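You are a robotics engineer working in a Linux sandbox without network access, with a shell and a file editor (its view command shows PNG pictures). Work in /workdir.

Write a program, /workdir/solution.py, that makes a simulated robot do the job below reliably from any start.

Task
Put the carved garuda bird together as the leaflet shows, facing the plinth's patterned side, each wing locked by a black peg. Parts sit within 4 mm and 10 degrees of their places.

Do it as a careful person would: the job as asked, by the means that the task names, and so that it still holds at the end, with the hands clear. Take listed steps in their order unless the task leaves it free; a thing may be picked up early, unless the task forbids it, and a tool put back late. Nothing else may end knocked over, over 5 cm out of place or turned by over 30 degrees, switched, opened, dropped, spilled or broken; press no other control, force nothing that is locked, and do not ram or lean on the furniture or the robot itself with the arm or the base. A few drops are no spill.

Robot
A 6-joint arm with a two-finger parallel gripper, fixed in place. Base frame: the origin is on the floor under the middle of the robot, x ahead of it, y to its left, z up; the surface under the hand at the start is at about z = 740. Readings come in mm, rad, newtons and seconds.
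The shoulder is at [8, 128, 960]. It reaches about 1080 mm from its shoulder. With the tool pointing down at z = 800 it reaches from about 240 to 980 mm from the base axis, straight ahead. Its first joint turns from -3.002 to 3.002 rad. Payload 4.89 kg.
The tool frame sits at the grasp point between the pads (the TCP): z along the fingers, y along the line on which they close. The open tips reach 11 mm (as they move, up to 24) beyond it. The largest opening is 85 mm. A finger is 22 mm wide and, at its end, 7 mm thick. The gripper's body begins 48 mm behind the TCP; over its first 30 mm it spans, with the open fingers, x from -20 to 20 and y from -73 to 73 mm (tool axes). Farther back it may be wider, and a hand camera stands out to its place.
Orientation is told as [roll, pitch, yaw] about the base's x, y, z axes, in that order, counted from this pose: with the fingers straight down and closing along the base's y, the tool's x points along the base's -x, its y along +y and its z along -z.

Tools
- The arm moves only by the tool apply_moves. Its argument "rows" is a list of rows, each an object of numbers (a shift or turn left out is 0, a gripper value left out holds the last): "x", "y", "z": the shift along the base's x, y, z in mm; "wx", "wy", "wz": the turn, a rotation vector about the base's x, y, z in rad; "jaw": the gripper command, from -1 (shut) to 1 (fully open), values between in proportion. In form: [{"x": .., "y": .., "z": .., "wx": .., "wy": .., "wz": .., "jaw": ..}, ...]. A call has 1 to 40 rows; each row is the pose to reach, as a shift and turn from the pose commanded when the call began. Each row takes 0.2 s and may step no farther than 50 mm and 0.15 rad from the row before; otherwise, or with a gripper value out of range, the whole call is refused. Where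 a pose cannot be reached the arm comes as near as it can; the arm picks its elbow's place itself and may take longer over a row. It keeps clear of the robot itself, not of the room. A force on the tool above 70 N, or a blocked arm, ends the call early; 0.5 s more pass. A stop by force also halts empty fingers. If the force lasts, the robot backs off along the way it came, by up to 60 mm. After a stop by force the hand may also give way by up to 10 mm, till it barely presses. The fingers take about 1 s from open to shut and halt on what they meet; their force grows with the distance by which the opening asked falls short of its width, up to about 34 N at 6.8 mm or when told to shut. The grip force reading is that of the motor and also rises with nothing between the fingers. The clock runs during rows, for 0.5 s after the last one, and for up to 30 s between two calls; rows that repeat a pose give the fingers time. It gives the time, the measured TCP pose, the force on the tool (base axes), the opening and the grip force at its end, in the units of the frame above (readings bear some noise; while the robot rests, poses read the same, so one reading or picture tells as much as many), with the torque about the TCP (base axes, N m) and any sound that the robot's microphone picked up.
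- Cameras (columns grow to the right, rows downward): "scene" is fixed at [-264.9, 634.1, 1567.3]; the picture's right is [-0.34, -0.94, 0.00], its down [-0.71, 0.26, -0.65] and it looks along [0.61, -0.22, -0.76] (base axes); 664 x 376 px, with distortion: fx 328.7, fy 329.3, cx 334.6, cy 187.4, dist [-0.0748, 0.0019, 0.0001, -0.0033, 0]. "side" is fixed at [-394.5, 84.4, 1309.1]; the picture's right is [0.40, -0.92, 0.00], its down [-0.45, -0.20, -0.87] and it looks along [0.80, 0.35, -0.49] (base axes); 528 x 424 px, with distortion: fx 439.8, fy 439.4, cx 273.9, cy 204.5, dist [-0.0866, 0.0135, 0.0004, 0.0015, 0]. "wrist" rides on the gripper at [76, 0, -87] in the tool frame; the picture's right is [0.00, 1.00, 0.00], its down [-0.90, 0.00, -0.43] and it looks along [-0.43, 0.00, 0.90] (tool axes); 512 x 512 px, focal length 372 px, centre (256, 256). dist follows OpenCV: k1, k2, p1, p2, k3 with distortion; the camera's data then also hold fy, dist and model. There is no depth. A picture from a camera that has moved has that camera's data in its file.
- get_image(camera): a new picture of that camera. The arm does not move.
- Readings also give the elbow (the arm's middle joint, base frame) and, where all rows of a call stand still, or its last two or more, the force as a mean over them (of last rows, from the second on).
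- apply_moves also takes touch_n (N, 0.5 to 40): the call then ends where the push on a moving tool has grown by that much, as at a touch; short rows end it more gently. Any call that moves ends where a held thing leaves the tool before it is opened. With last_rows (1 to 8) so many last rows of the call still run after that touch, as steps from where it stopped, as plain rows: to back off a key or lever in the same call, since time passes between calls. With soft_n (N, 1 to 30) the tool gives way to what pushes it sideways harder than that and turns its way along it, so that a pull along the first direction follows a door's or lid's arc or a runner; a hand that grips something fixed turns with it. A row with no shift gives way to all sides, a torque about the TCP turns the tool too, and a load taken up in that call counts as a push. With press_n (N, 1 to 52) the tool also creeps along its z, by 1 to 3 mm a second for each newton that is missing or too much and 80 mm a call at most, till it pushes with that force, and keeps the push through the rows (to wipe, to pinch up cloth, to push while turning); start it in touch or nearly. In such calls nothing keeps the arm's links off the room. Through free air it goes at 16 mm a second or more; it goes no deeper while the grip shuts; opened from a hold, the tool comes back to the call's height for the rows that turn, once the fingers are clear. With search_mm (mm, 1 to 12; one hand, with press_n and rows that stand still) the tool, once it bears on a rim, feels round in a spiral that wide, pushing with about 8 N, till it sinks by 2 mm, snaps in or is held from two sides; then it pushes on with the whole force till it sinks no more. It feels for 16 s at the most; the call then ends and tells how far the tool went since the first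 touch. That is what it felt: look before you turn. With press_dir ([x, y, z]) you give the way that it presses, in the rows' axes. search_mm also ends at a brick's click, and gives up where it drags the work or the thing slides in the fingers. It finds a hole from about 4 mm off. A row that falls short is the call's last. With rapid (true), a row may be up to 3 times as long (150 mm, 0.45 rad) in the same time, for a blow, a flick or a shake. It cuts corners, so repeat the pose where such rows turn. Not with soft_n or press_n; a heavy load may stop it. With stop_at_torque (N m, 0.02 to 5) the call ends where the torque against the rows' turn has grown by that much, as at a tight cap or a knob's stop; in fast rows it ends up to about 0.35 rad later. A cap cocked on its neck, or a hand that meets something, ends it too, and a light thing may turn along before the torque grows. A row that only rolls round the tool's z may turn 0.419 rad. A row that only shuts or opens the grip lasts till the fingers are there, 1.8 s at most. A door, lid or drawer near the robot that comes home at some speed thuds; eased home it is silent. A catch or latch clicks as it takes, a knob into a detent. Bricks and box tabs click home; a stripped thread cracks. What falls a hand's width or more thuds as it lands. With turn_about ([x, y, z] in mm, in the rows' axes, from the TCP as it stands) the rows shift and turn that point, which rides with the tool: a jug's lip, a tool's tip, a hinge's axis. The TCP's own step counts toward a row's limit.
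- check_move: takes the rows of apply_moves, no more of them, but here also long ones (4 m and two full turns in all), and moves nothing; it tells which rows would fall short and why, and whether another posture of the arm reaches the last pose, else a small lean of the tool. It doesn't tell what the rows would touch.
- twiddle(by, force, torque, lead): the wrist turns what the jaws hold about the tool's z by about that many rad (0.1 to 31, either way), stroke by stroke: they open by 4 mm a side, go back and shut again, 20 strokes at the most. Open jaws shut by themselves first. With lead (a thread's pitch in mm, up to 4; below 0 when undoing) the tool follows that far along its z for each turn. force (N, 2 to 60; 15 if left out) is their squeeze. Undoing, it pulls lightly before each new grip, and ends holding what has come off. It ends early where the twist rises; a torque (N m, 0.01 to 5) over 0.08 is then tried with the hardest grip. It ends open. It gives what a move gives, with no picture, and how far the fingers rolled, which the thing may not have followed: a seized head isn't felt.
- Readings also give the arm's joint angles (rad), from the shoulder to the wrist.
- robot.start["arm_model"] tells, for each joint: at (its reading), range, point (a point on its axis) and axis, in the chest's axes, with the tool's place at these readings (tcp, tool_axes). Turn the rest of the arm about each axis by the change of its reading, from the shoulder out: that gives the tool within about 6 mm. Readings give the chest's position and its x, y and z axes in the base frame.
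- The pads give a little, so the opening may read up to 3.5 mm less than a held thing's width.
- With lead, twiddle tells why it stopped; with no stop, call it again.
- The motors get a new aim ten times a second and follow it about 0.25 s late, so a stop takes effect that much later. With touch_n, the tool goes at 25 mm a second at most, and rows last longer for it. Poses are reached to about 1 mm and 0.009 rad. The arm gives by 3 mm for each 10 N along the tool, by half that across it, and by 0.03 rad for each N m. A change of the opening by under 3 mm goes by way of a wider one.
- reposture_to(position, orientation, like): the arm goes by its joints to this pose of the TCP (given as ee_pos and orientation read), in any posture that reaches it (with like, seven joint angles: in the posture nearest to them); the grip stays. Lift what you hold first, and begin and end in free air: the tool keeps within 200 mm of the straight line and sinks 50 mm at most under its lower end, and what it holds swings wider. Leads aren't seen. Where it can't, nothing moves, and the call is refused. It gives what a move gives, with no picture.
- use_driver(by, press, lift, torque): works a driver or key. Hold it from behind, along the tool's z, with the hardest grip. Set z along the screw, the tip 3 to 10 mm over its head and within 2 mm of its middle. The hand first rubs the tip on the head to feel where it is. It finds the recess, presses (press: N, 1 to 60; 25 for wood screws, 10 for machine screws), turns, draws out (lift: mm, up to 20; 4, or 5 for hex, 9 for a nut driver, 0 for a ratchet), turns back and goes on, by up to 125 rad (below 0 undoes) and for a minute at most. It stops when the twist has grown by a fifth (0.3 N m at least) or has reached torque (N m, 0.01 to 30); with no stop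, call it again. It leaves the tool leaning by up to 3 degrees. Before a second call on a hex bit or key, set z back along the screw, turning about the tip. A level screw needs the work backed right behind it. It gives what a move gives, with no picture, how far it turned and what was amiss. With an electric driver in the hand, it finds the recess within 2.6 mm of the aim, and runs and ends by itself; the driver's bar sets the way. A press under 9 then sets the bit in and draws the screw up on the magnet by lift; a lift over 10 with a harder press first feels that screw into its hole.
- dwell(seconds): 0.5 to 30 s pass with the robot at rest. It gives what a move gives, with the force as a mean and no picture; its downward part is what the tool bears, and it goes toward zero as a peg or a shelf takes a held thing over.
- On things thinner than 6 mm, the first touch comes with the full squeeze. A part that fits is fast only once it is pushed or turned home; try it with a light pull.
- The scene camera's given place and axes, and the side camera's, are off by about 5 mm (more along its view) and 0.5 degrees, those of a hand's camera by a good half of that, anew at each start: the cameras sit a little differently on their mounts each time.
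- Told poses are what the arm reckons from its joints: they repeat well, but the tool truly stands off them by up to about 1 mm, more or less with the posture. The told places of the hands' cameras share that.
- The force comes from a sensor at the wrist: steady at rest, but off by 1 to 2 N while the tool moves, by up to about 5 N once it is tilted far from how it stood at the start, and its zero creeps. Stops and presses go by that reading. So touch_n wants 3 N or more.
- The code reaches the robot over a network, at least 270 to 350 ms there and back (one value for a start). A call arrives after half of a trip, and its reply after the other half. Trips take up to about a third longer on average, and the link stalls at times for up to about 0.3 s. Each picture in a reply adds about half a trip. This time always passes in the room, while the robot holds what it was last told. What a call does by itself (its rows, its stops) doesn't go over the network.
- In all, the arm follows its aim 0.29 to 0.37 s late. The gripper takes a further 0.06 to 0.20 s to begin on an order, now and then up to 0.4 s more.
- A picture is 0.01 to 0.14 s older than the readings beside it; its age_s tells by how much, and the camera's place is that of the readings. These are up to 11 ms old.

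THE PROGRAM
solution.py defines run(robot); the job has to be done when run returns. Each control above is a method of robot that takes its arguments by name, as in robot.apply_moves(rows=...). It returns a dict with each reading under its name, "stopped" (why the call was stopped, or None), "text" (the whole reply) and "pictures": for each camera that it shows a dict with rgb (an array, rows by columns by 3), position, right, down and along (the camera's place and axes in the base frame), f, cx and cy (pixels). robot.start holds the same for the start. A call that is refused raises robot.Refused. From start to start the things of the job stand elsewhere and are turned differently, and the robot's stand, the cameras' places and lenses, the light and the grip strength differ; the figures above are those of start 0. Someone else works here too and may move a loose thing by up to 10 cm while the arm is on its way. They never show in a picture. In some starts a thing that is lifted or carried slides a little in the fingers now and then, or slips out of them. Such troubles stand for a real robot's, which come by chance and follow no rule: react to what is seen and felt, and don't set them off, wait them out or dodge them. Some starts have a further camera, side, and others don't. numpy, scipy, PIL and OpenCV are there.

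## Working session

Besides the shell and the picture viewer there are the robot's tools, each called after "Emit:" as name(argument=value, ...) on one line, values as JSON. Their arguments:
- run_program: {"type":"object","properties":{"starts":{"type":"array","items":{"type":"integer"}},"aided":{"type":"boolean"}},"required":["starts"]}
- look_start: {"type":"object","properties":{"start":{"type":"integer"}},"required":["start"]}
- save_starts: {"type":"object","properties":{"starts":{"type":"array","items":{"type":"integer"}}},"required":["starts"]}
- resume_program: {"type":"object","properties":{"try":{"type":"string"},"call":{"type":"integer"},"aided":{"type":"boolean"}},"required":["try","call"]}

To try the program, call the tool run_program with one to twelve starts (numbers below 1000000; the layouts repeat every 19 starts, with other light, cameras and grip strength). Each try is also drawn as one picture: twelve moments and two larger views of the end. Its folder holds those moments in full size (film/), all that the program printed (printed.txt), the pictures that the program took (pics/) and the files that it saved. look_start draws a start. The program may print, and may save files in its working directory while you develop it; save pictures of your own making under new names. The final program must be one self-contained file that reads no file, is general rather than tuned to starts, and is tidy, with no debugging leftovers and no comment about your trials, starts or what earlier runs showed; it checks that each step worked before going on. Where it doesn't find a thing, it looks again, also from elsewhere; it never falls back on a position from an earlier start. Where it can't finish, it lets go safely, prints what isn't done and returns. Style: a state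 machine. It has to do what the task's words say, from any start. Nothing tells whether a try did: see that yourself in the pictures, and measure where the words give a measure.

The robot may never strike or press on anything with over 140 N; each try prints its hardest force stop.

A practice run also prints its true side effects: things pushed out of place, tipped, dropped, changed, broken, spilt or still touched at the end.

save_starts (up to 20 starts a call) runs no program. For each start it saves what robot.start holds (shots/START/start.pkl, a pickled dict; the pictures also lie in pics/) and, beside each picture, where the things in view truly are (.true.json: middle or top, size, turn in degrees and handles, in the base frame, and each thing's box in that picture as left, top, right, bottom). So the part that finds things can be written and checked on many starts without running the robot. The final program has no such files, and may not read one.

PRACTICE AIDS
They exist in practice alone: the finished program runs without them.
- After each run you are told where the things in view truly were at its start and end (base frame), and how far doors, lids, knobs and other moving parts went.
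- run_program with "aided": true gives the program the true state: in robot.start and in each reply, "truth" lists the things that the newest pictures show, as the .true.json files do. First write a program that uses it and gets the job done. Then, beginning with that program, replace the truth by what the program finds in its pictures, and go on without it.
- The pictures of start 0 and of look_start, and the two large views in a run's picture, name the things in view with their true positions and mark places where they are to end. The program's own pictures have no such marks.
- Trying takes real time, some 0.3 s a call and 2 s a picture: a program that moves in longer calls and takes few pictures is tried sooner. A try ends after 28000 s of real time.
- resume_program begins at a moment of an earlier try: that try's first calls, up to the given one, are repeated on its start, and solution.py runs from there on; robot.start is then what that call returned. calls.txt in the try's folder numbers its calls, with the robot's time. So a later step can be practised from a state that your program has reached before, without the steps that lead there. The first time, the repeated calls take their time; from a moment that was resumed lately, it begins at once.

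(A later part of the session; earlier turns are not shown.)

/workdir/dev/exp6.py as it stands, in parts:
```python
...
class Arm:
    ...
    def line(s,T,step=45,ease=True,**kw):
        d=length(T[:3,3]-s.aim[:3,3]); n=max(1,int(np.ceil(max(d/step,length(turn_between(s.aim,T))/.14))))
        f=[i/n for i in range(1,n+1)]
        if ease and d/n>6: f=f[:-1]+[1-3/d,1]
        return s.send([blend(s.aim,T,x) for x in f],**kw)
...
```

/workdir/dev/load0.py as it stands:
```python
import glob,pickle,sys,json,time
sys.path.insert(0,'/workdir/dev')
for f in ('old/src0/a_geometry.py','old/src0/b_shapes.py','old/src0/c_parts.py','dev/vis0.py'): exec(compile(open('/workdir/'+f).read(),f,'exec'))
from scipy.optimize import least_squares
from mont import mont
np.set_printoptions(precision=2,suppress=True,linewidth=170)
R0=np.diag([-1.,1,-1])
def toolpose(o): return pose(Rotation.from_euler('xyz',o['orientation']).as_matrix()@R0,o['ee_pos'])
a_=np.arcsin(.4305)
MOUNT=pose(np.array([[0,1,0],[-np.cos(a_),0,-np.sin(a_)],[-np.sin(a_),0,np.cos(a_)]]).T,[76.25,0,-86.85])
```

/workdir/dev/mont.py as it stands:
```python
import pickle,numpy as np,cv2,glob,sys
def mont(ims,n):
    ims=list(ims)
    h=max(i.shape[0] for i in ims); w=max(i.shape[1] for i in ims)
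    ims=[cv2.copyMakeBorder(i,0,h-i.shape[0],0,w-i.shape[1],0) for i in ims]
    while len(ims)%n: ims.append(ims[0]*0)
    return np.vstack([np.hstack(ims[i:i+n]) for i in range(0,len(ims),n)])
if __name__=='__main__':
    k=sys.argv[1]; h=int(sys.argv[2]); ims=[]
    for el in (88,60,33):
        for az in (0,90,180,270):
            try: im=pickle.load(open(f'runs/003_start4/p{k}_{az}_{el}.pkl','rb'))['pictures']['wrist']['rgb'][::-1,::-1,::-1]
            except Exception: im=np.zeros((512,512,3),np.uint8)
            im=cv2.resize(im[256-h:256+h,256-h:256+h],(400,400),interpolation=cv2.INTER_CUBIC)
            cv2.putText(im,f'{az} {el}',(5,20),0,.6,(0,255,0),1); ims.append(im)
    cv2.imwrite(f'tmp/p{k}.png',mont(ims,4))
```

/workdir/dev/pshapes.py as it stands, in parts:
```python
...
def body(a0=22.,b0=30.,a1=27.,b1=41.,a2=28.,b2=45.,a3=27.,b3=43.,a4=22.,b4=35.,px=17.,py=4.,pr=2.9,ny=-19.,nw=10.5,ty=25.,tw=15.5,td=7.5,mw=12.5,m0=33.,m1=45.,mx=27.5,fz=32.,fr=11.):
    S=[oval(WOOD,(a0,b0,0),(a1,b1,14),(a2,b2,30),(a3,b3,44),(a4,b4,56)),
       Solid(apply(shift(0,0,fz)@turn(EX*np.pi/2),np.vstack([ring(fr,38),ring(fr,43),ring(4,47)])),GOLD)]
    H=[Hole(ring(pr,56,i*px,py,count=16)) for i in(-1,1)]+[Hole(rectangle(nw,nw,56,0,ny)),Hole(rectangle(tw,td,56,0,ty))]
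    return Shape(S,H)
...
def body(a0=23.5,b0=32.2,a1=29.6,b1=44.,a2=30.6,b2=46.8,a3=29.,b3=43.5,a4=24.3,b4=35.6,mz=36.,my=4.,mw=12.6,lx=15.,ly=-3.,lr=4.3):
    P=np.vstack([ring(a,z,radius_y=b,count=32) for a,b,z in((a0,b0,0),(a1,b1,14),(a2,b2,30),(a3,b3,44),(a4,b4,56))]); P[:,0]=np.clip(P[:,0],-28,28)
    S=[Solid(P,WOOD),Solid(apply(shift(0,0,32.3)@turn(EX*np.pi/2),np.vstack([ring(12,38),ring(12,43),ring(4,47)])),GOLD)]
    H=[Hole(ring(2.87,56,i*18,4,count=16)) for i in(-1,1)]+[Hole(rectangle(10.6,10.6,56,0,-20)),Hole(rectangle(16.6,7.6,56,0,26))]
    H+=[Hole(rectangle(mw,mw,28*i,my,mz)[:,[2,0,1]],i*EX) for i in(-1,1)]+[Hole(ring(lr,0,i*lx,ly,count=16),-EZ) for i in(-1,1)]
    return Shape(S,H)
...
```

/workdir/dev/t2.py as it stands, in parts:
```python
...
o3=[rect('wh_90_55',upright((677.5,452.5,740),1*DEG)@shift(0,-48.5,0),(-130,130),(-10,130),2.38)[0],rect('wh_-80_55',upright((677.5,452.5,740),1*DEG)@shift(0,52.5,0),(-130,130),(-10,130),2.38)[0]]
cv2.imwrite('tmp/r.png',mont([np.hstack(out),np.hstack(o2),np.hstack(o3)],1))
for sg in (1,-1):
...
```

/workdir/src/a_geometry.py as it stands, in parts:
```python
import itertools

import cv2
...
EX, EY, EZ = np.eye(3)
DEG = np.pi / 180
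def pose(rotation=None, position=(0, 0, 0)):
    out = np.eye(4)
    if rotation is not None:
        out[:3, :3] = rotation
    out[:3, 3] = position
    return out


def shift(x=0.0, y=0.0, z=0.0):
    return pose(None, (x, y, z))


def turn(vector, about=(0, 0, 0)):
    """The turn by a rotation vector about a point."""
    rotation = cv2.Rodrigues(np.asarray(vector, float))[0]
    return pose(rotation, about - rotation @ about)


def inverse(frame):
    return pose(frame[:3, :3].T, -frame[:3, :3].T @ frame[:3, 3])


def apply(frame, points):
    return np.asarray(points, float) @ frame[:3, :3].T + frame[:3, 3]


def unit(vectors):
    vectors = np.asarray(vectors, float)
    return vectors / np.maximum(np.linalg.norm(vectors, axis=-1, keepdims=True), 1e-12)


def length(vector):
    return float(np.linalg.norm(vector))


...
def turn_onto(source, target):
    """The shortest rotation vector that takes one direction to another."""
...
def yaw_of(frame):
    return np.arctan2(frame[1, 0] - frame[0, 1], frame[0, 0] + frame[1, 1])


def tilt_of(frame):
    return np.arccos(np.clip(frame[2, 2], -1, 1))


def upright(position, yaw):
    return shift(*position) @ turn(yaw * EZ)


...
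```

View /workdir/tmp/fit.png

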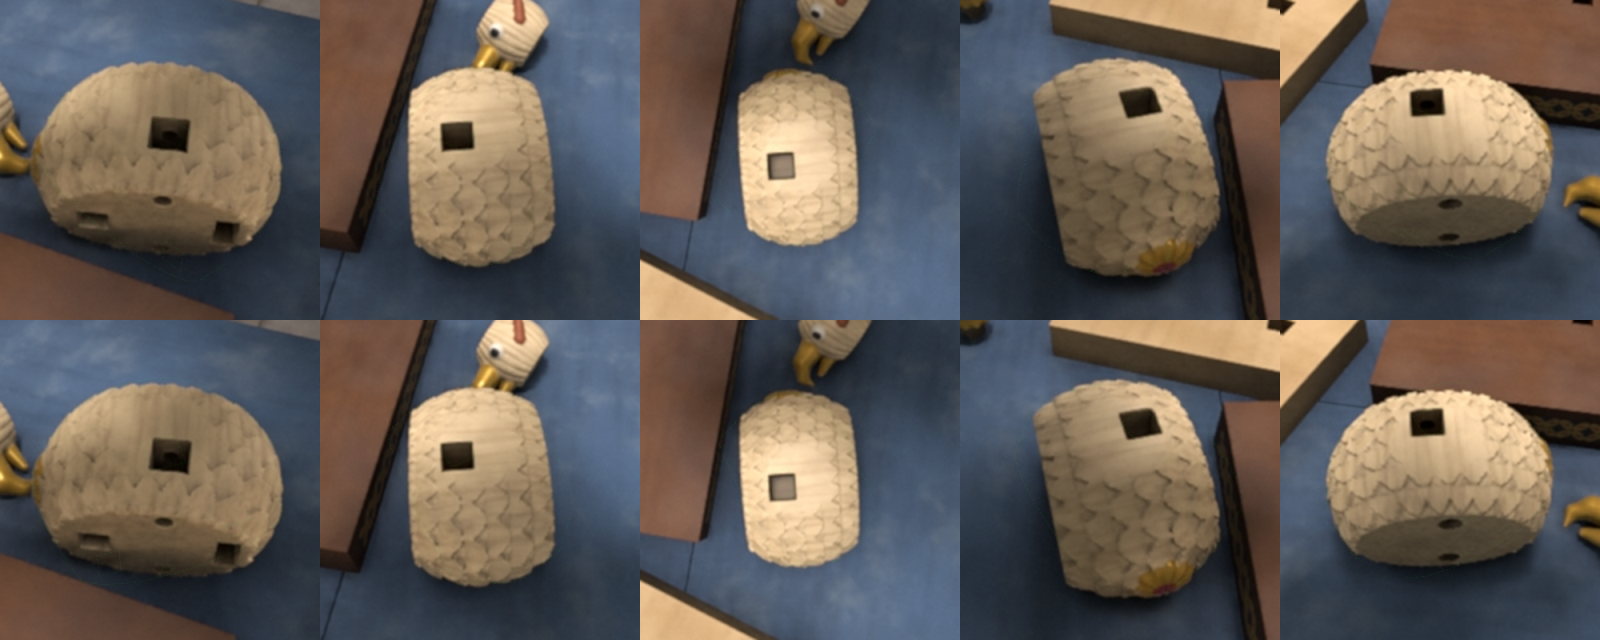

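```bash
cd /workdir && python3 - <<'EOF'
s=open('src/a_geometry.py').read()
s=s.replace("import itertools\n","import functools\nimport itertools\n")
open('src/a_geometry.py','w').write(s)
EOF
cat > src/b_shapes.py <<'EOF'


# ----------------------------------------------------------------------------
# Shapes: every thing is a set of coloured convex solids with marks on them.
# ----------------------------------------------------------------------------

BLUE, WOOD, BROWN, RED, GOLD, BLACK, WHITE, HOLE, PATTERN, PRINT, ROOM, HAND = range(12)


class Solid:
    """The convex hull of some points, with its faces and edges."""

    def __init__(self, points, colour):
        points = np.unique(np.round(np.asarray(points, float), 6), axis=0)
        hull = ConvexHull(points)
        _, first, face = np.unique(np.round(hull.equations, 3) + 0.0, axis=0,
                                   return_index=True, return_inverse=True)
        face = face.ravel()
        self.colour = colour
        self.planes = hull.equations[first]
        self.vertices = points[hull.vertices]
        self.triangles, self.normals = points[hull.simplices], hull.equations[:, :3]
        self.low, self.high = points.min(0), points.max(0)
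        ends, sides = [], []
        for i, (corners, neighbours) in enumerate(zip(hull.simplices, hull.neighbors)):
            for k, j in enumerate(neighbours):
                if i < j and face[i] != face[j]:
                    ends.append(points[np.delete(corners, k)])
                    sides.append((face[i], face[j]))
        self.ends, self.sides = np.array(ends), np.array(sides)

    def front(self, eye):
        return self.planes[:, :3] @ eye + self.planes[:, 3] > 1e-6

    def outline(self, eye):
        """The edges that bound the solid as seen from a point."""
        front = self.front(eye)
        return self.ends[front[self.sides[:, 0]] != front[self.sides[:, 1]]]

    def distance(self, points):
        """A lower bound of each point's distance from the solid; below 0 inside."""
        return (points @ self.planes[:, :3].T + self.planes[:, 3]).max(1)


class Mark:
    """A convex patch on a flat face, such as the mouth of a hole."""

    def __init__(self, rim, normal=EZ, colour=HOLE):
        self.colour = colour
        self.vertices = np.asarray(rim, float)
        self.centre = self.vertices.mean(0)
        self.planes = np.r_[normal, -normal @ self.centre - 0.3][None]
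        self.ends = np.stack([self.vertices, np.roll(self.vertices, -1, 0)], 1)
        self.triangles = np.insert(self.ends, 2, self.centre, axis=1)
        self.normals = np.tile(normal, (len(self.ends), 1))

    def front(self, eye):
        return self.planes[:, :3] @ unit(eye - self.centre) > 0.2

    def outline(self, eye):
        return self.ends if self.front(eye).all() else self.ends[:0]


class Shape:
    def __init__(self, solids, marks=()):
        self.solids, self.pieces = list(solids), [*solids, *marks]
        self.vertices = np.vstack([solid.vertices for solid in self.solids])
        self.low, self.high = self.vertices.min(0), self.vertices.max(0)
        self.centre = (self.low + self.high) / 2
        self.radius = np.linalg.norm(self.vertices - self.centre, axis=1).max()

    def exposed(self, points):
        return np.all([solid.distance(points) > -0.05 for solid in self.solids], axis=0)

    @functools.cache
    def skin(self, count):
        """About so many points spread over the surface, with normals, colours and areas."""
        triangles = np.vstack([piece.triangles for piece in self.pieces])
        normals = np.vstack([piece.normals for piece in self.pieces])
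        colours = np.concatenate([[piece.colour] * len(piece.normals) for piece in self.pieces])
        spans = triangles[:, 1:] - triangles[:, :1]
        areas = np.cumsum(np.linalg.norm(np.cross(spans[:, 0], spans[:, 1]), axis=1) / 2)
        index = np.searchsorted(areas, (np.arange(count) + 0.5) * areas[-1] / count)
        shares = np.outer(np.arange(1, count + 1), (0.754878, 0.569840)) % 1
        shares = np.where(shares.sum(1, keepdims=True) > 1, 1 - shares, shares)
        points = triangles[index, 0] + np.einsum('nk,nkd->nd', shares, spans[index])
        keep = self.exposed(points + 0.2 * normals[index])
        return points[keep], normals[index][keep], colours[index][keep], areas[-1] / count

    @functools.cached_property
    def cloud(self):
        """Points on the faces and along the edges, close enough to check clearances with."""
        spacing = np.clip(self.radius / 14, 2.5, 12)
        ends = np.vstack([solid.ends for solid in self.solids])
        edges = [np.linspace(a, b, int(length(b - a) / spacing) + 2) for a, b in ends]
        points = np.vstack([self.vertices, *edges, self.skin(int(self.skin(1)[3] / spacing ** 2))[0]])
        return points[np.unique(np.round(points * 2 / spacing), axis=0, return_index=True)[1]]


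def ring(radius, z, x=0.0, y=0.0, radius_y=None, count=24):
    angle = np.arange(count) * 2 * np.pi / count
    return np.c_[x + radius * np.cos(angle), y + (radius_y or radius) * np.sin(angle),
                 np.full(count, z)]


def rectangle(width, depth, z, x=0.0, y=0.0):
    return np.array([(x + i * width / 2, y + j * depth / 2, z)
                     for i, j in ((-1, -1), (1, -1), (1, 1), (-1, 1))])


def block(colour, *layers, x=0.0, y=0.0):
    """A solid through rectangular layers (width, depth, z)."""
    return Solid(np.vstack([rectangle(*layer, x, y) for layer in layers]), colour)


def box(colour, xs, ys, zs):
    return Solid(list(itertools.product(xs, ys, zs)), colour)


def turned(colour, *layers):
    """A solid through round layers (radius, z)."""
    return Solid(np.vstack([ring(*layer) for layer in layers]), colour)


def oval(colour, *layers, half_width=np.inf):
    """A solid through elliptic layers (half width, half depth, z), cut flat at the sides."""
    points = np.vstack([ring(a, z, radius_y=b, count=32) for a, b, z in layers])
    points[:, 0] = np.clip(points[:, 0], -half_width, half_width)
    return Solid(points, colour)


def rod(colour, start, start_radius, end, end_radius):
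    """A tapered rod with round ends."""
    ball = np.vstack([ring(np.cos(a), np.sin(a), count=10) for a in np.array([0, 40, 75]) * DEG])
    ball = apply(turn(turn_onto(EZ, unit(np.subtract(end, start)))), ball)
    return Solid(np.vstack([start - ball * start_radius, end + ball * end_radius]), colour)


def plate(colour, thickness, outline):
    """A flat solid with a convex outline in the x-z plane."""
    return Solid([(x, side * thickness / 2, z) for x, z in outline for side in (-1, 1)], colour)


def prism(colour, width, outline):
    """A solid with a convex outline in the y-z plane."""
    return Solid([(side * width / 2, y, z) for y, z in outline for side in (-1, 1)], colour)


def mirrored(outline):
    return [(-a, b) for a, b in outline]


class Thing:
    """A shape at a pose."""

    def __init__(self, kind, frame, shape=None):
        self.kind, self.pose = kind, frame
        self.shape = shape or SHAPES[kind]

    @property
    def centre(self):
        return apply(self.pose, self.shape.centre)

    @property
    def vertices(self):
        return apply(self.pose, self.shape.vertices)

    @property
    def cloud(self):
        return apply(self.pose, self.shape.cloud)

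    def at(self, frame):
        return Thing(self.kind, frame, self.shape)

    def distance(self, points, within=30.0):
        """The least distance of the points from the thing, up to a limit."""
        def near(body, local):
            return local[((local > body.low - within) & (local < body.high + within)).all(1)]

        points = near(self.shape, apply(inverse(self.pose), points))
        for solid in self.shape.solids if len(points) else ():
            within = solid.distance(near(solid, points)).min(initial=within)
        return within
EOF
cat > src/c_parts.py <<'EOF'


# ----------------------------------------------------------------------------
# The kit. Each part has z up and its front toward -y, as it sits in the bird.
# ----------------------------------------------------------------------------

TABLE_Z = 740.0
SIDES = (-1, 1)


def plinth_shape():
    holes = [Mark(rectangle(10.6, 10.6, 28, 15 * side, 5)) for side in SIDES]
    pattern = Mark(rectangle(150, 14, -60, 0, 14)[:, [0, 2, 1]], -EY, PATTERN)
    return Shape([block(BROWN, (170, 120, 0), (170, 120, 28))], [*holes, pattern])


def leg_shape():
    toes = [rod(GOLD, (0, 0, 20.3), 2.5, (x, y, 18.3), 1.9)
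            for x, y in ((0, -23), (8, -18), (-8, -18), (0, 12.6))]
    return Shape([block(WOOD, (8.4, 8.4, 0), (10, 10, 1.2), (10, 10, 17)),
                  turned(GOLD, (7.85, 17), (7.85, 20)),
                  turned(GOLD, (5, 20), (5, 32)),
                  turned(BROWN, (5.2, 32), (8.9, 45), (11.2, 57), (9.85, 66)),
                  turned(WOOD, (4, 66), (4, 78), (2, 81)), *toes])


def body_shape():
    trunk = oval(WOOD, (23.5, 32.2, 0), (29.6, 44, 14), (30.6, 46.8, 30), (29, 43.5, 44),
                 (24.3, 35.6, 56), half_width=28)
    flower = np.vstack([ring(12, -38, y=32.3), ring(12, -43, y=32.3), ring(4, -47.5, y=32.3)])
    holes = [Mark(rectangle(10.6, 10.6, 56, 0, -20)), Mark(rectangle(16.6, 7.6, 56, 0, 26))]
    for side in SIDES:
        holes += [Mark(ring(2.87, 56, 18 * side, 4, count=16)),
                  Mark(rectangle(12.6, 12.6, 28 * side, 4, 36)[:, [2, 0, 1]], side * EX),
                  Mark(ring(4.3, 0, 15 * side, -3, count=16), -EZ)]
    return Shape([trunk, Solid(flower[:, [0, 2, 1]], GOLD)], holes)


def wing_shape():
    tenon = np.vstack([rectangle(8, 8, -10), rectangle(12, 12, -7), rectangle(12, 12, 10)])
    root = [(28, -15.7), (29, 0), (26, 12), (18.5, 22.5)]
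    blade = [(84, -15), (98, 1), (107, 15), (114.5, 43), (109, 81), (74, 62.5), (38, 40)]
    return Shape([Solid(tenon[:, [2, 0, 1]], WOOD),
                  plate(GOLD, 7.2, [(10, -16), (10, 15), *root]),
                  plate(BROWN, 7, root + blade)],
                 [Mark(ring(2.85, 6 * side, count=16), side * EZ) for side in SIDES])


def peg_shape():
    return Shape([turned(WOOD, (1.2, 0), (2.5, 2.6), (2.5, 32)),
                  turned(BLACK, (5.85, 32), (5.85, 43), (2.8, 47))])


def tail_shape():
    root = [(12, 14), (20, 29), (10, 33)]
    blade = [(20, 29), (34, 54), (37.8, 80), (29, 92), (19, 101.5), (0, 109)]
    return Shape([block(WOOD, (14.4, 5.4, 0), (16, 7, 1.2), (16, 7, 14)),
                  plate(GOLD, 7.2, root + mirrored(root)),
                  plate(BROWN, 7, blade + mirrored(blade))])


def neck_shape():
    return Shape([block(WOOD, (8.4, 8.4, 0), (10, 10, 1.2), (10, 10, 12)),
                  turned(GOLD, (12.5, 12), (12.5, 19.5)),
                  turned(WOOD, (12.4, 19.5), (11.9, 22), (8.8, 30)),
                  turned(WOOD, (8.8, 30), (9.3, 43.5)),
                  block(WOOD, (8, 8, 43.5), (8, 8, 53.4), (5, 5, 56))])


def head_shape():
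    solids = [oval(WOOD, (11.1, 15.1, 0), (14.8, 18.7, 7), (15.75, 20, 16), (14.5, 18.2, 25),
                   (10.1, 13, 32)),
              rod(GOLD, (0, -17, 18), 6.5, (0, -29.5, 17.5), 5.5),
              rod(GOLD, (0, -31, 17), 4.5, (0, -38, 10), 2),
              rod(GOLD, (0, -15, 7), 4, (0, -27, 6), 2)]
    for side in SIDES:
        solids += [rod(BROWN, (14 * side, 1.9, 15.7), 2.8, (12.7 * side, 18.7, 26.4), 1.4),
                   rod(WHITE, (11 * side, -10, 21), 3.8, (12 * side, -10.5, 21), 3.8)]
    return Shape(solids, [Mark(rectangle(6.6, 14.6, 32)), Mark(rectangle(8.6, 8.6, 0), -EZ)])


def crest_shape():
    root = [(12, 11), (8, 16.5), (0, 19)]
    blade = [(12, 11), (20.5, 28), (12, 39.5), (0, 44)]
    return Shape([block(WOOD, (12.4, 4.4, 0), (14, 6, 1.2), (14, 6, 11)),
                  plate(GOLD, 7.2, root + mirrored(root)),
                  plate(RED, 7, blade + mirrored(blade))])


def leg_holder_shape():
    holes = [Mark(rectangle(11, 11, 22, x, 43)) for x in (-75, 0, 75)]
    holes += [Mark(ring(3, 22, x, -42, count=12)) for x in (-80, -25)]
    return Shape([block(WOOD, (220, 145, 0), (220, 145, 22))],
                 [*holes, Mark(rectangle(15, 7, 22, 75, -42))])


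def wing_holder_shape():
    slots = [Mark(rectangle(88, 8, 12, 55, -45)), Mark(rectangle(88, 8, 12, -36, 50)),
             Mark(rectangle(17, 8, 26, -90, -50))]
    return Shape([block(WOOD, (250, 150, 0), (250, 150, 12)),
                  block(WOOD, (44, 34, 12), (44, 34, 26), x=-90, y=-50)], slots)


def leaflet_shape():
    return Shape([prism(PRINT, 420, [(-96, 0), (-93, 0), (47, 265), (50, 263)]),
                  prism(PRINT, 340, [(-90, 0), (96, 0), (-90, 2), (96, 2)])])


SHAPES = {'plinth': plinth_shape(), 'leg': leg_shape(), 'body': body_shape(),
          'wing': wing_shape(), 'peg': peg_shape(), 'tail': tail_shape(), 'neck': neck_shape(),
          'head': head_shape(), 'crest': crest_shape(), 'leg holder': leg_holder_shape(),
          'wing holder': wing_holder_shape(), 'leaflet': leaflet_shape()}


def finger_tip(opening):
    """How far the finger tips reach beyond the TCP."""
    return np.sqrt(57.15 ** 2 - (opening / 2 - 4.9) ** 2) - 32.5


@functools.cache
def hand_shape(opening):
    pad, tip = opening / 2, finger_tip(opening)
    links = [(22, [(pad, tip), (pad + 7, tip), (pad + 9, tip - 22), (pad + 9, tip - 37.5),
                   (pad, tip - 37.5)]),
             (27, [(pad + 5, tip - 24), (pad + 12, tip - 24), (pad + 32, tip - 48),
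                   (pad + 30, tip - 58), (pad + 2, tip - 48)]),
             (39, [(pad + 2, tip - 42), (pad + 13, tip - 40), (20, -80), (7, -77)]),
             (27, [(pad + 32, tip - 48), (pad + 19, tip - 52), (48, -66 - pad / 2),
                   (62 + pad / 7, -62 - pad * 0.7)])]
    solids = [prism(HAND, width, side) for width, outline in links
              for side in (outline, mirrored(outline))]
    return Shape([*solids, block(HAND, (40, 76, -48), (40, 76, -78)),
                  turned(HAND, (38, -72), (44, -150), (44, -200))])
EOF
cat > dev/load.py <<'EOF'
import glob,pickle,sys,json,time,os
sys.path.insert(0,'/workdir/dev')
for f in sorted(glob.glob('/workdir/src/*.py')): exec(compile(open(f).read(),f,'exec'))
from mont import mont
np.set_printoptions(precision=2,suppress=True,linewidth=170)
exec(open('/workdir/dev/tools.py').read())
EOF
cat > dev/tools.py <<'EOF'
NAMES={'bird plinth':'plinth','carved bird body':'body','bird leg':'leg','carved wing':'wing','black locking peg':'peg','fan-shaped tail':'tail','bird neck':'neck','beaked bird head':'head','red crest':'crest','leg holder':'leg holder','wing holder':'wing holder','bird leaflet':'leaflet'}
TC={'plinth':(0,0,14),'body':(0,-1,28),'leg':(0,-5,40.5),'wing':(53.5,0,33),'peg':(0,0,23.5),'tail':(0,0,55),'neck':(0,0,28),'head':(0,-10,16),'crest':(0,0,22.5),'leg holder':(0,0,11),'wing holder':(0,0,13),'leaflet':(0,0,132.5)}
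def true_thing(t):
    k=NAMES[t['name']]
    return Thing(k,upright(t['centre'],t['yaw']*DEG)@turn(EX*t['tilt']*DEG)@shift(*-np.array(TC[k],float)))
def show(t): return f"{t.kind} {np.round(apply(t.pose,TC[t.kind]),1)} yaw {yaw_of(t.pose)/DEG:.1f} tilt {tilt_of(t.pose)/DEG:.1f}"
def overlay(view,things,h=256,size=512,c=None,flip=True,hand=False):
    c=np.array([256,256]) if c is None else np.round(c).astype(int); z=size/2/h
    im=cv2.getRectSubPix(view.rgb,(2*h,2*h),(c[0]-.5,c[1]-.5))
    im=np.clip(cv2.resize(im,(size,size),interpolation=cv2.INTER_CUBIC),0,255).astype(np.uint8)[:,:,::-1].copy()
    for t in things:
        o=Outline(t,Canvas(view,[o for o in things if o is not t]),max(1.,4/z))
        for p,same in zip((o.pixels-c+h+.5)*z-.5,o.inside==o.outside): cv2.circle(im,tuple(np.round(p*4).astype(int)),2,(255,0,255) if same else (0,255,0),-1,cv2.LINE_AA,2)
    return im[::-1,::-1].copy() if flip else im
EOF
python3 - <<'EOF'
exec(open('/workdir/dev/load0.py').read())
# colour statistics of start pictures
for s in range(19):
    d=pickle.load(open(f'/workdir/shots/{s}/start.pkl','rb')); im=cv2.GaussianBlur(d['pictures']['wrist']['rgb'].astype(np.float32),(0,0),1)
    L=np.log(im+4); u=L[...,0]-L[...,1]; v=L[...,2]-L[...,1]; l=im.mean(2)
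    out=[]
    for n,m in (('blue',v-u>.35),('wood',(v<-.25)&(v>-.6)&(u<.3)&(u>.05)&(l>90)),('brown',(u>.33)&(v>-.45)&(v<0)),('fing',np.pad(np.ones((30,40),bool),((470,12),(5,467))))):
        out.append(f"{n} {m.sum():6d} {np.median(u[m]):.2f} {np.median(v[m]):.2f} {np.median(l[m]):3.0f}" if m.sum()>500 else n+' '*22)
    print(s,' | '.join(out), 'noise',np.median(abs(d['pictures']['wrist']['rgb']-im)).round(2))
EOF
```

```text
0 blue  75567 -0.21 0.17  92 | wood  15772 0.18 -0.36 133 | brown   6955 0.35 -0.31  77 | fing   1200 -0.00 -0.04  45 noise 0.85
1 blue                       | wood  15204 0.21 -0.40 168 | brown  18858 0.37 -0.34 109 | fing   1200 0.09 -0.10  22 noise 0.65
2 blue   6995 -0.20 0.16  90 | wood  13763 0.14 -0.29 141 | brown   2453 0.47 -0.34  65 | fing   1200 -0.02 -0.01  46 noise 0.69
3 blue                       | wood  41146 0.22 -0.44 160 | brown   7637 0.38 -0.39  82 | fing   1200 0.07 -0.14  57 noise 0.58
4 blue 108782 -0.17 0.20 106 | wood  29151 0.19 -0.29 189 | brown   9792 0.37 -0.27  90 | fing   1200 0.03 0.01  42 noise 0.6
5 blue   1619 -0.20 0.16  50 | wood                       | brown                       | fing   1200 0.04 -0.03  43 noise 0.71
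6 blue                       | wood  54629 0.22 -0.40 128 | brown  16622 0.38 -0.35  76 | fing   1200 0.05 -0.03  40 noise 0.77
7 blue   5640 -0.26 0.16  39 | wood                       | brown                       | fing   1200 -0.01 -0.03  28 noise 0.55
8 blue                       | wood  28133 0.24 -0.35 184 | brown   8948 0.41 -0.30  99 | fing   1200 0.07 -0.03  47 noise 1.36
9 blue    834 -0.19 0.16 118 | wood  12147 0.21 -0.37 161 | brown  18148 0.38 -0.33 103 | fing   1200 0.09 -0.11  43 noise 0.86
10 blue                       | wood  22871 0.23 -0.42 154 | brown  19996 0.39 -0.37  90 | fing   1200 0.04 -0.10  33 noise 1.24
11 blue  11932 -0.20 0.16 107 | wood  24860 0.19 -0.36 156 | brown  14981 0.36 -0.33  86 | fing   1200 0.02 -0.00  48 noise 0.74
12 blue 118139 -0.20 0.21 113 | wood  41074 0.16 -0.27 181 | brown   7883 0.36 -0.28  94 | fing   1200 -0.02 0.03  36 noise 0.8
13 blue                       | wood  27956 0.19 -0.38 171 | brown   7973 0.37 -0.36  82 | fing   1200 0.03 -0.04  46 noise 0.63
14 blue  99026 -0.22 0.17 112 | wood  21081 0.16 -0.33 170 | brown   5874 0.48 -0.34  59 | fing   1200 -0.02 -0.00  28 noise 1.16
15 blue                       | wood   8416 0.22 -0.39 162 | brown   2788 0.49 -0.32  65 | fing   1200 0.04 -0.02  53 noise 0.87
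16 blue                       | wood   8780 0.23 -0.43 153 | brown   1521 0.49 -0.39  49 | fing   1200 0.01 -0.06  45 noise 0.73
17 blue  95115 -0.22 0.15  92 | wood  33893 0.15 -0.35 165 | brown   3767 0.34 -0.37  79 | fing   1200 -0.02 -0.01  35 noise 0.58
18 blue                       | wood  48407 0.24 -0.37 153 | brown  21714 0.40 -0.30  97 | fing   1200 0.07 -0.01  45 noise 1.48
```

```bash
cd /workdir && python3 - <<'EOF'
exec(open('/workdir/dev/load0.py').read())
ims=[];H=[]
def hist(u,v,rgb):
    x=np.clip((u+.5)*500,0,799).astype(int).ravel(); y=np.clip((.4-v)*500,0,799).astype(int).ravel()
    n=np.bincount(y*800+x,minlength=640000).astype(float); c=np.stack([np.bincount(y*800+x,rgb[...,k].ravel(),640000) for k in range(3)],1)
    return np.c_[c,n].reshape(800,800,4)
def pic(H):
    H=cv2.GaussianBlur(H,(0,0),1.5); c=H[...,:3]/(H[...,3:]+1e-9); c=c/(c.max(2,keepdims=True)+1e-9)*np.clip(np.log1p(H[...,3:]*3)/7,0,1)*255
    c=c.astype(np.uint8)[:,:,::-1].copy()
    for a in np.arange(-1.2,1.2,.2):
        cv2.line(c,(int((a+.5)*500),0),(int((a+.5)*500),799),(50,50,50)); cv2.line(c,(0,int((.4-a)*500)),(799,int((.4-a)*500)),(50,50,50))
        cv2.putText(c,f'{a:.1f}',(int((a+.5)*500),790),0,.4,(255,255,255)); cv2.putText(c,f'{a:.1f}',(0,int((.4-a)*500)),0,.4,(255,255,255))
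    return c
def uv(rgb,pr=None):
    im=cv2.GaussianBlur(rgb.astype(np.float32),(0,0),.7)
    L=np.log(im+4); u=L[...,0]-L[...,1]; v=L[...,2]-L[...,1]; l=im.mean(2); m=(v-u>.15)&(l>40)
    if pr is not None: print(pr,m.sum(),np.percentile(u[m],[10,50,90]),np.percentile(v[m],[10,50,90]),np.percentile(l[m],[10,50,90]))
    return u-np.median(u[m])-.17,v-np.median(v[m])+.17,im
for s in range(19):
    d=pickle.load(open(f'/workdir/shots/{s}/start.pkl','rb')); H.append(hist(*uv(d['pictures']['wrist']['rgb'],s))); ims.append(cv2.resize(d['pictures']['wrist']['rgb'][:,:,::-1],(160,160),interpolation=cv2.INTER_AREA))
H2=[hist(*uv(pickle.load(open(f,'rb'))['pictures']['wrist']['rgb'])) for f in glob.glob('runs/005_start4/*flat*55.pkl')+glob.glob('runs/003_start4/p[27]_*.pkl')]
cv2.imwrite('tmp/r.png',np.vstack([np.hstack([pic(sum(H)),pic(sum(H2))]),mont(ims,10)]))
EOF
```

```text
0 111951 [-0.23 -0.2  -0.17] [0.13 0.16 0.18] [ 77.49  91.11 102.63]
1 104976 [-0.17 -0.15 -0.12] [0.08 0.1  0.12] [ 93.65 113.47 130.73]
2 84624 [-0.2  -0.17 -0.14] [0.11 0.14 0.16] [79.64 90.8  98.36]
3 67899 [-0.16 -0.14 -0.12] [0.05 0.07 0.08] [ 81.73  94.55 102.68]
4 154253 [-0.19 -0.17 -0.14] [0.17 0.2  0.22] [ 82.54 105.86 121.46]
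5 34090 [-0.19 -0.16 -0.13] [0.08 0.1  0.14] [ 53.84 130.82 141.31]
6 125038 [-0.17 -0.15 -0.12] [0.09 0.12 0.14] [ 71.45  91.62 104.18]
7 31294 [-0.22 -0.19 -0.17] [0.08 0.11 0.13] [ 78.07  95.09 102.58]
8 135889 [-0.13 -0.11 -0.08] [0.11 0.14 0.16] [ 85.18 110.27 129.25]
9 103059 [-0.18 -0.16 -0.13] [0.1  0.14 0.16] [101.76 119.89 132.75]
10 114390 [-0.16 -0.13 -0.11] [0.06 0.08 0.1 ] [ 75.28 102.05 114.08]
11 140877 [-0.19 -0.17 -0.14] [0.1  0.14 0.16] [ 77.35 107.04 124.44]
12 133457 [-0.22 -0.2  -0.17] [0.17 0.2  0.22] [ 76.15 112.53 132.41]
13 135846 [-0.19 -0.17 -0.14] [0.09 0.11 0.13] [ 86.21 101.28 112.6 ]
14 124756 [-0.24 -0.22 -0.19] [0.13 0.17 0.19] [ 92.06 112.14 128.56]
15 75922 [-0.17 -0.15 -0.12] [0.09 0.12 0.14] [101.46 117.27 127.02]
16 61092 [-0.17 -0.15 -0.12] [0.06 0.09 0.11] [ 86.82 102.28 113.46]
17 152406 [-0.24 -0.22 -0.19] [0.11 0.15 0.16] [ 75.33  93.08 108.19]
18 121465 [-0.14 -0.12 -0.09] [0.11 0.14 0.16] [ 84.15 115.45 129.71]
```

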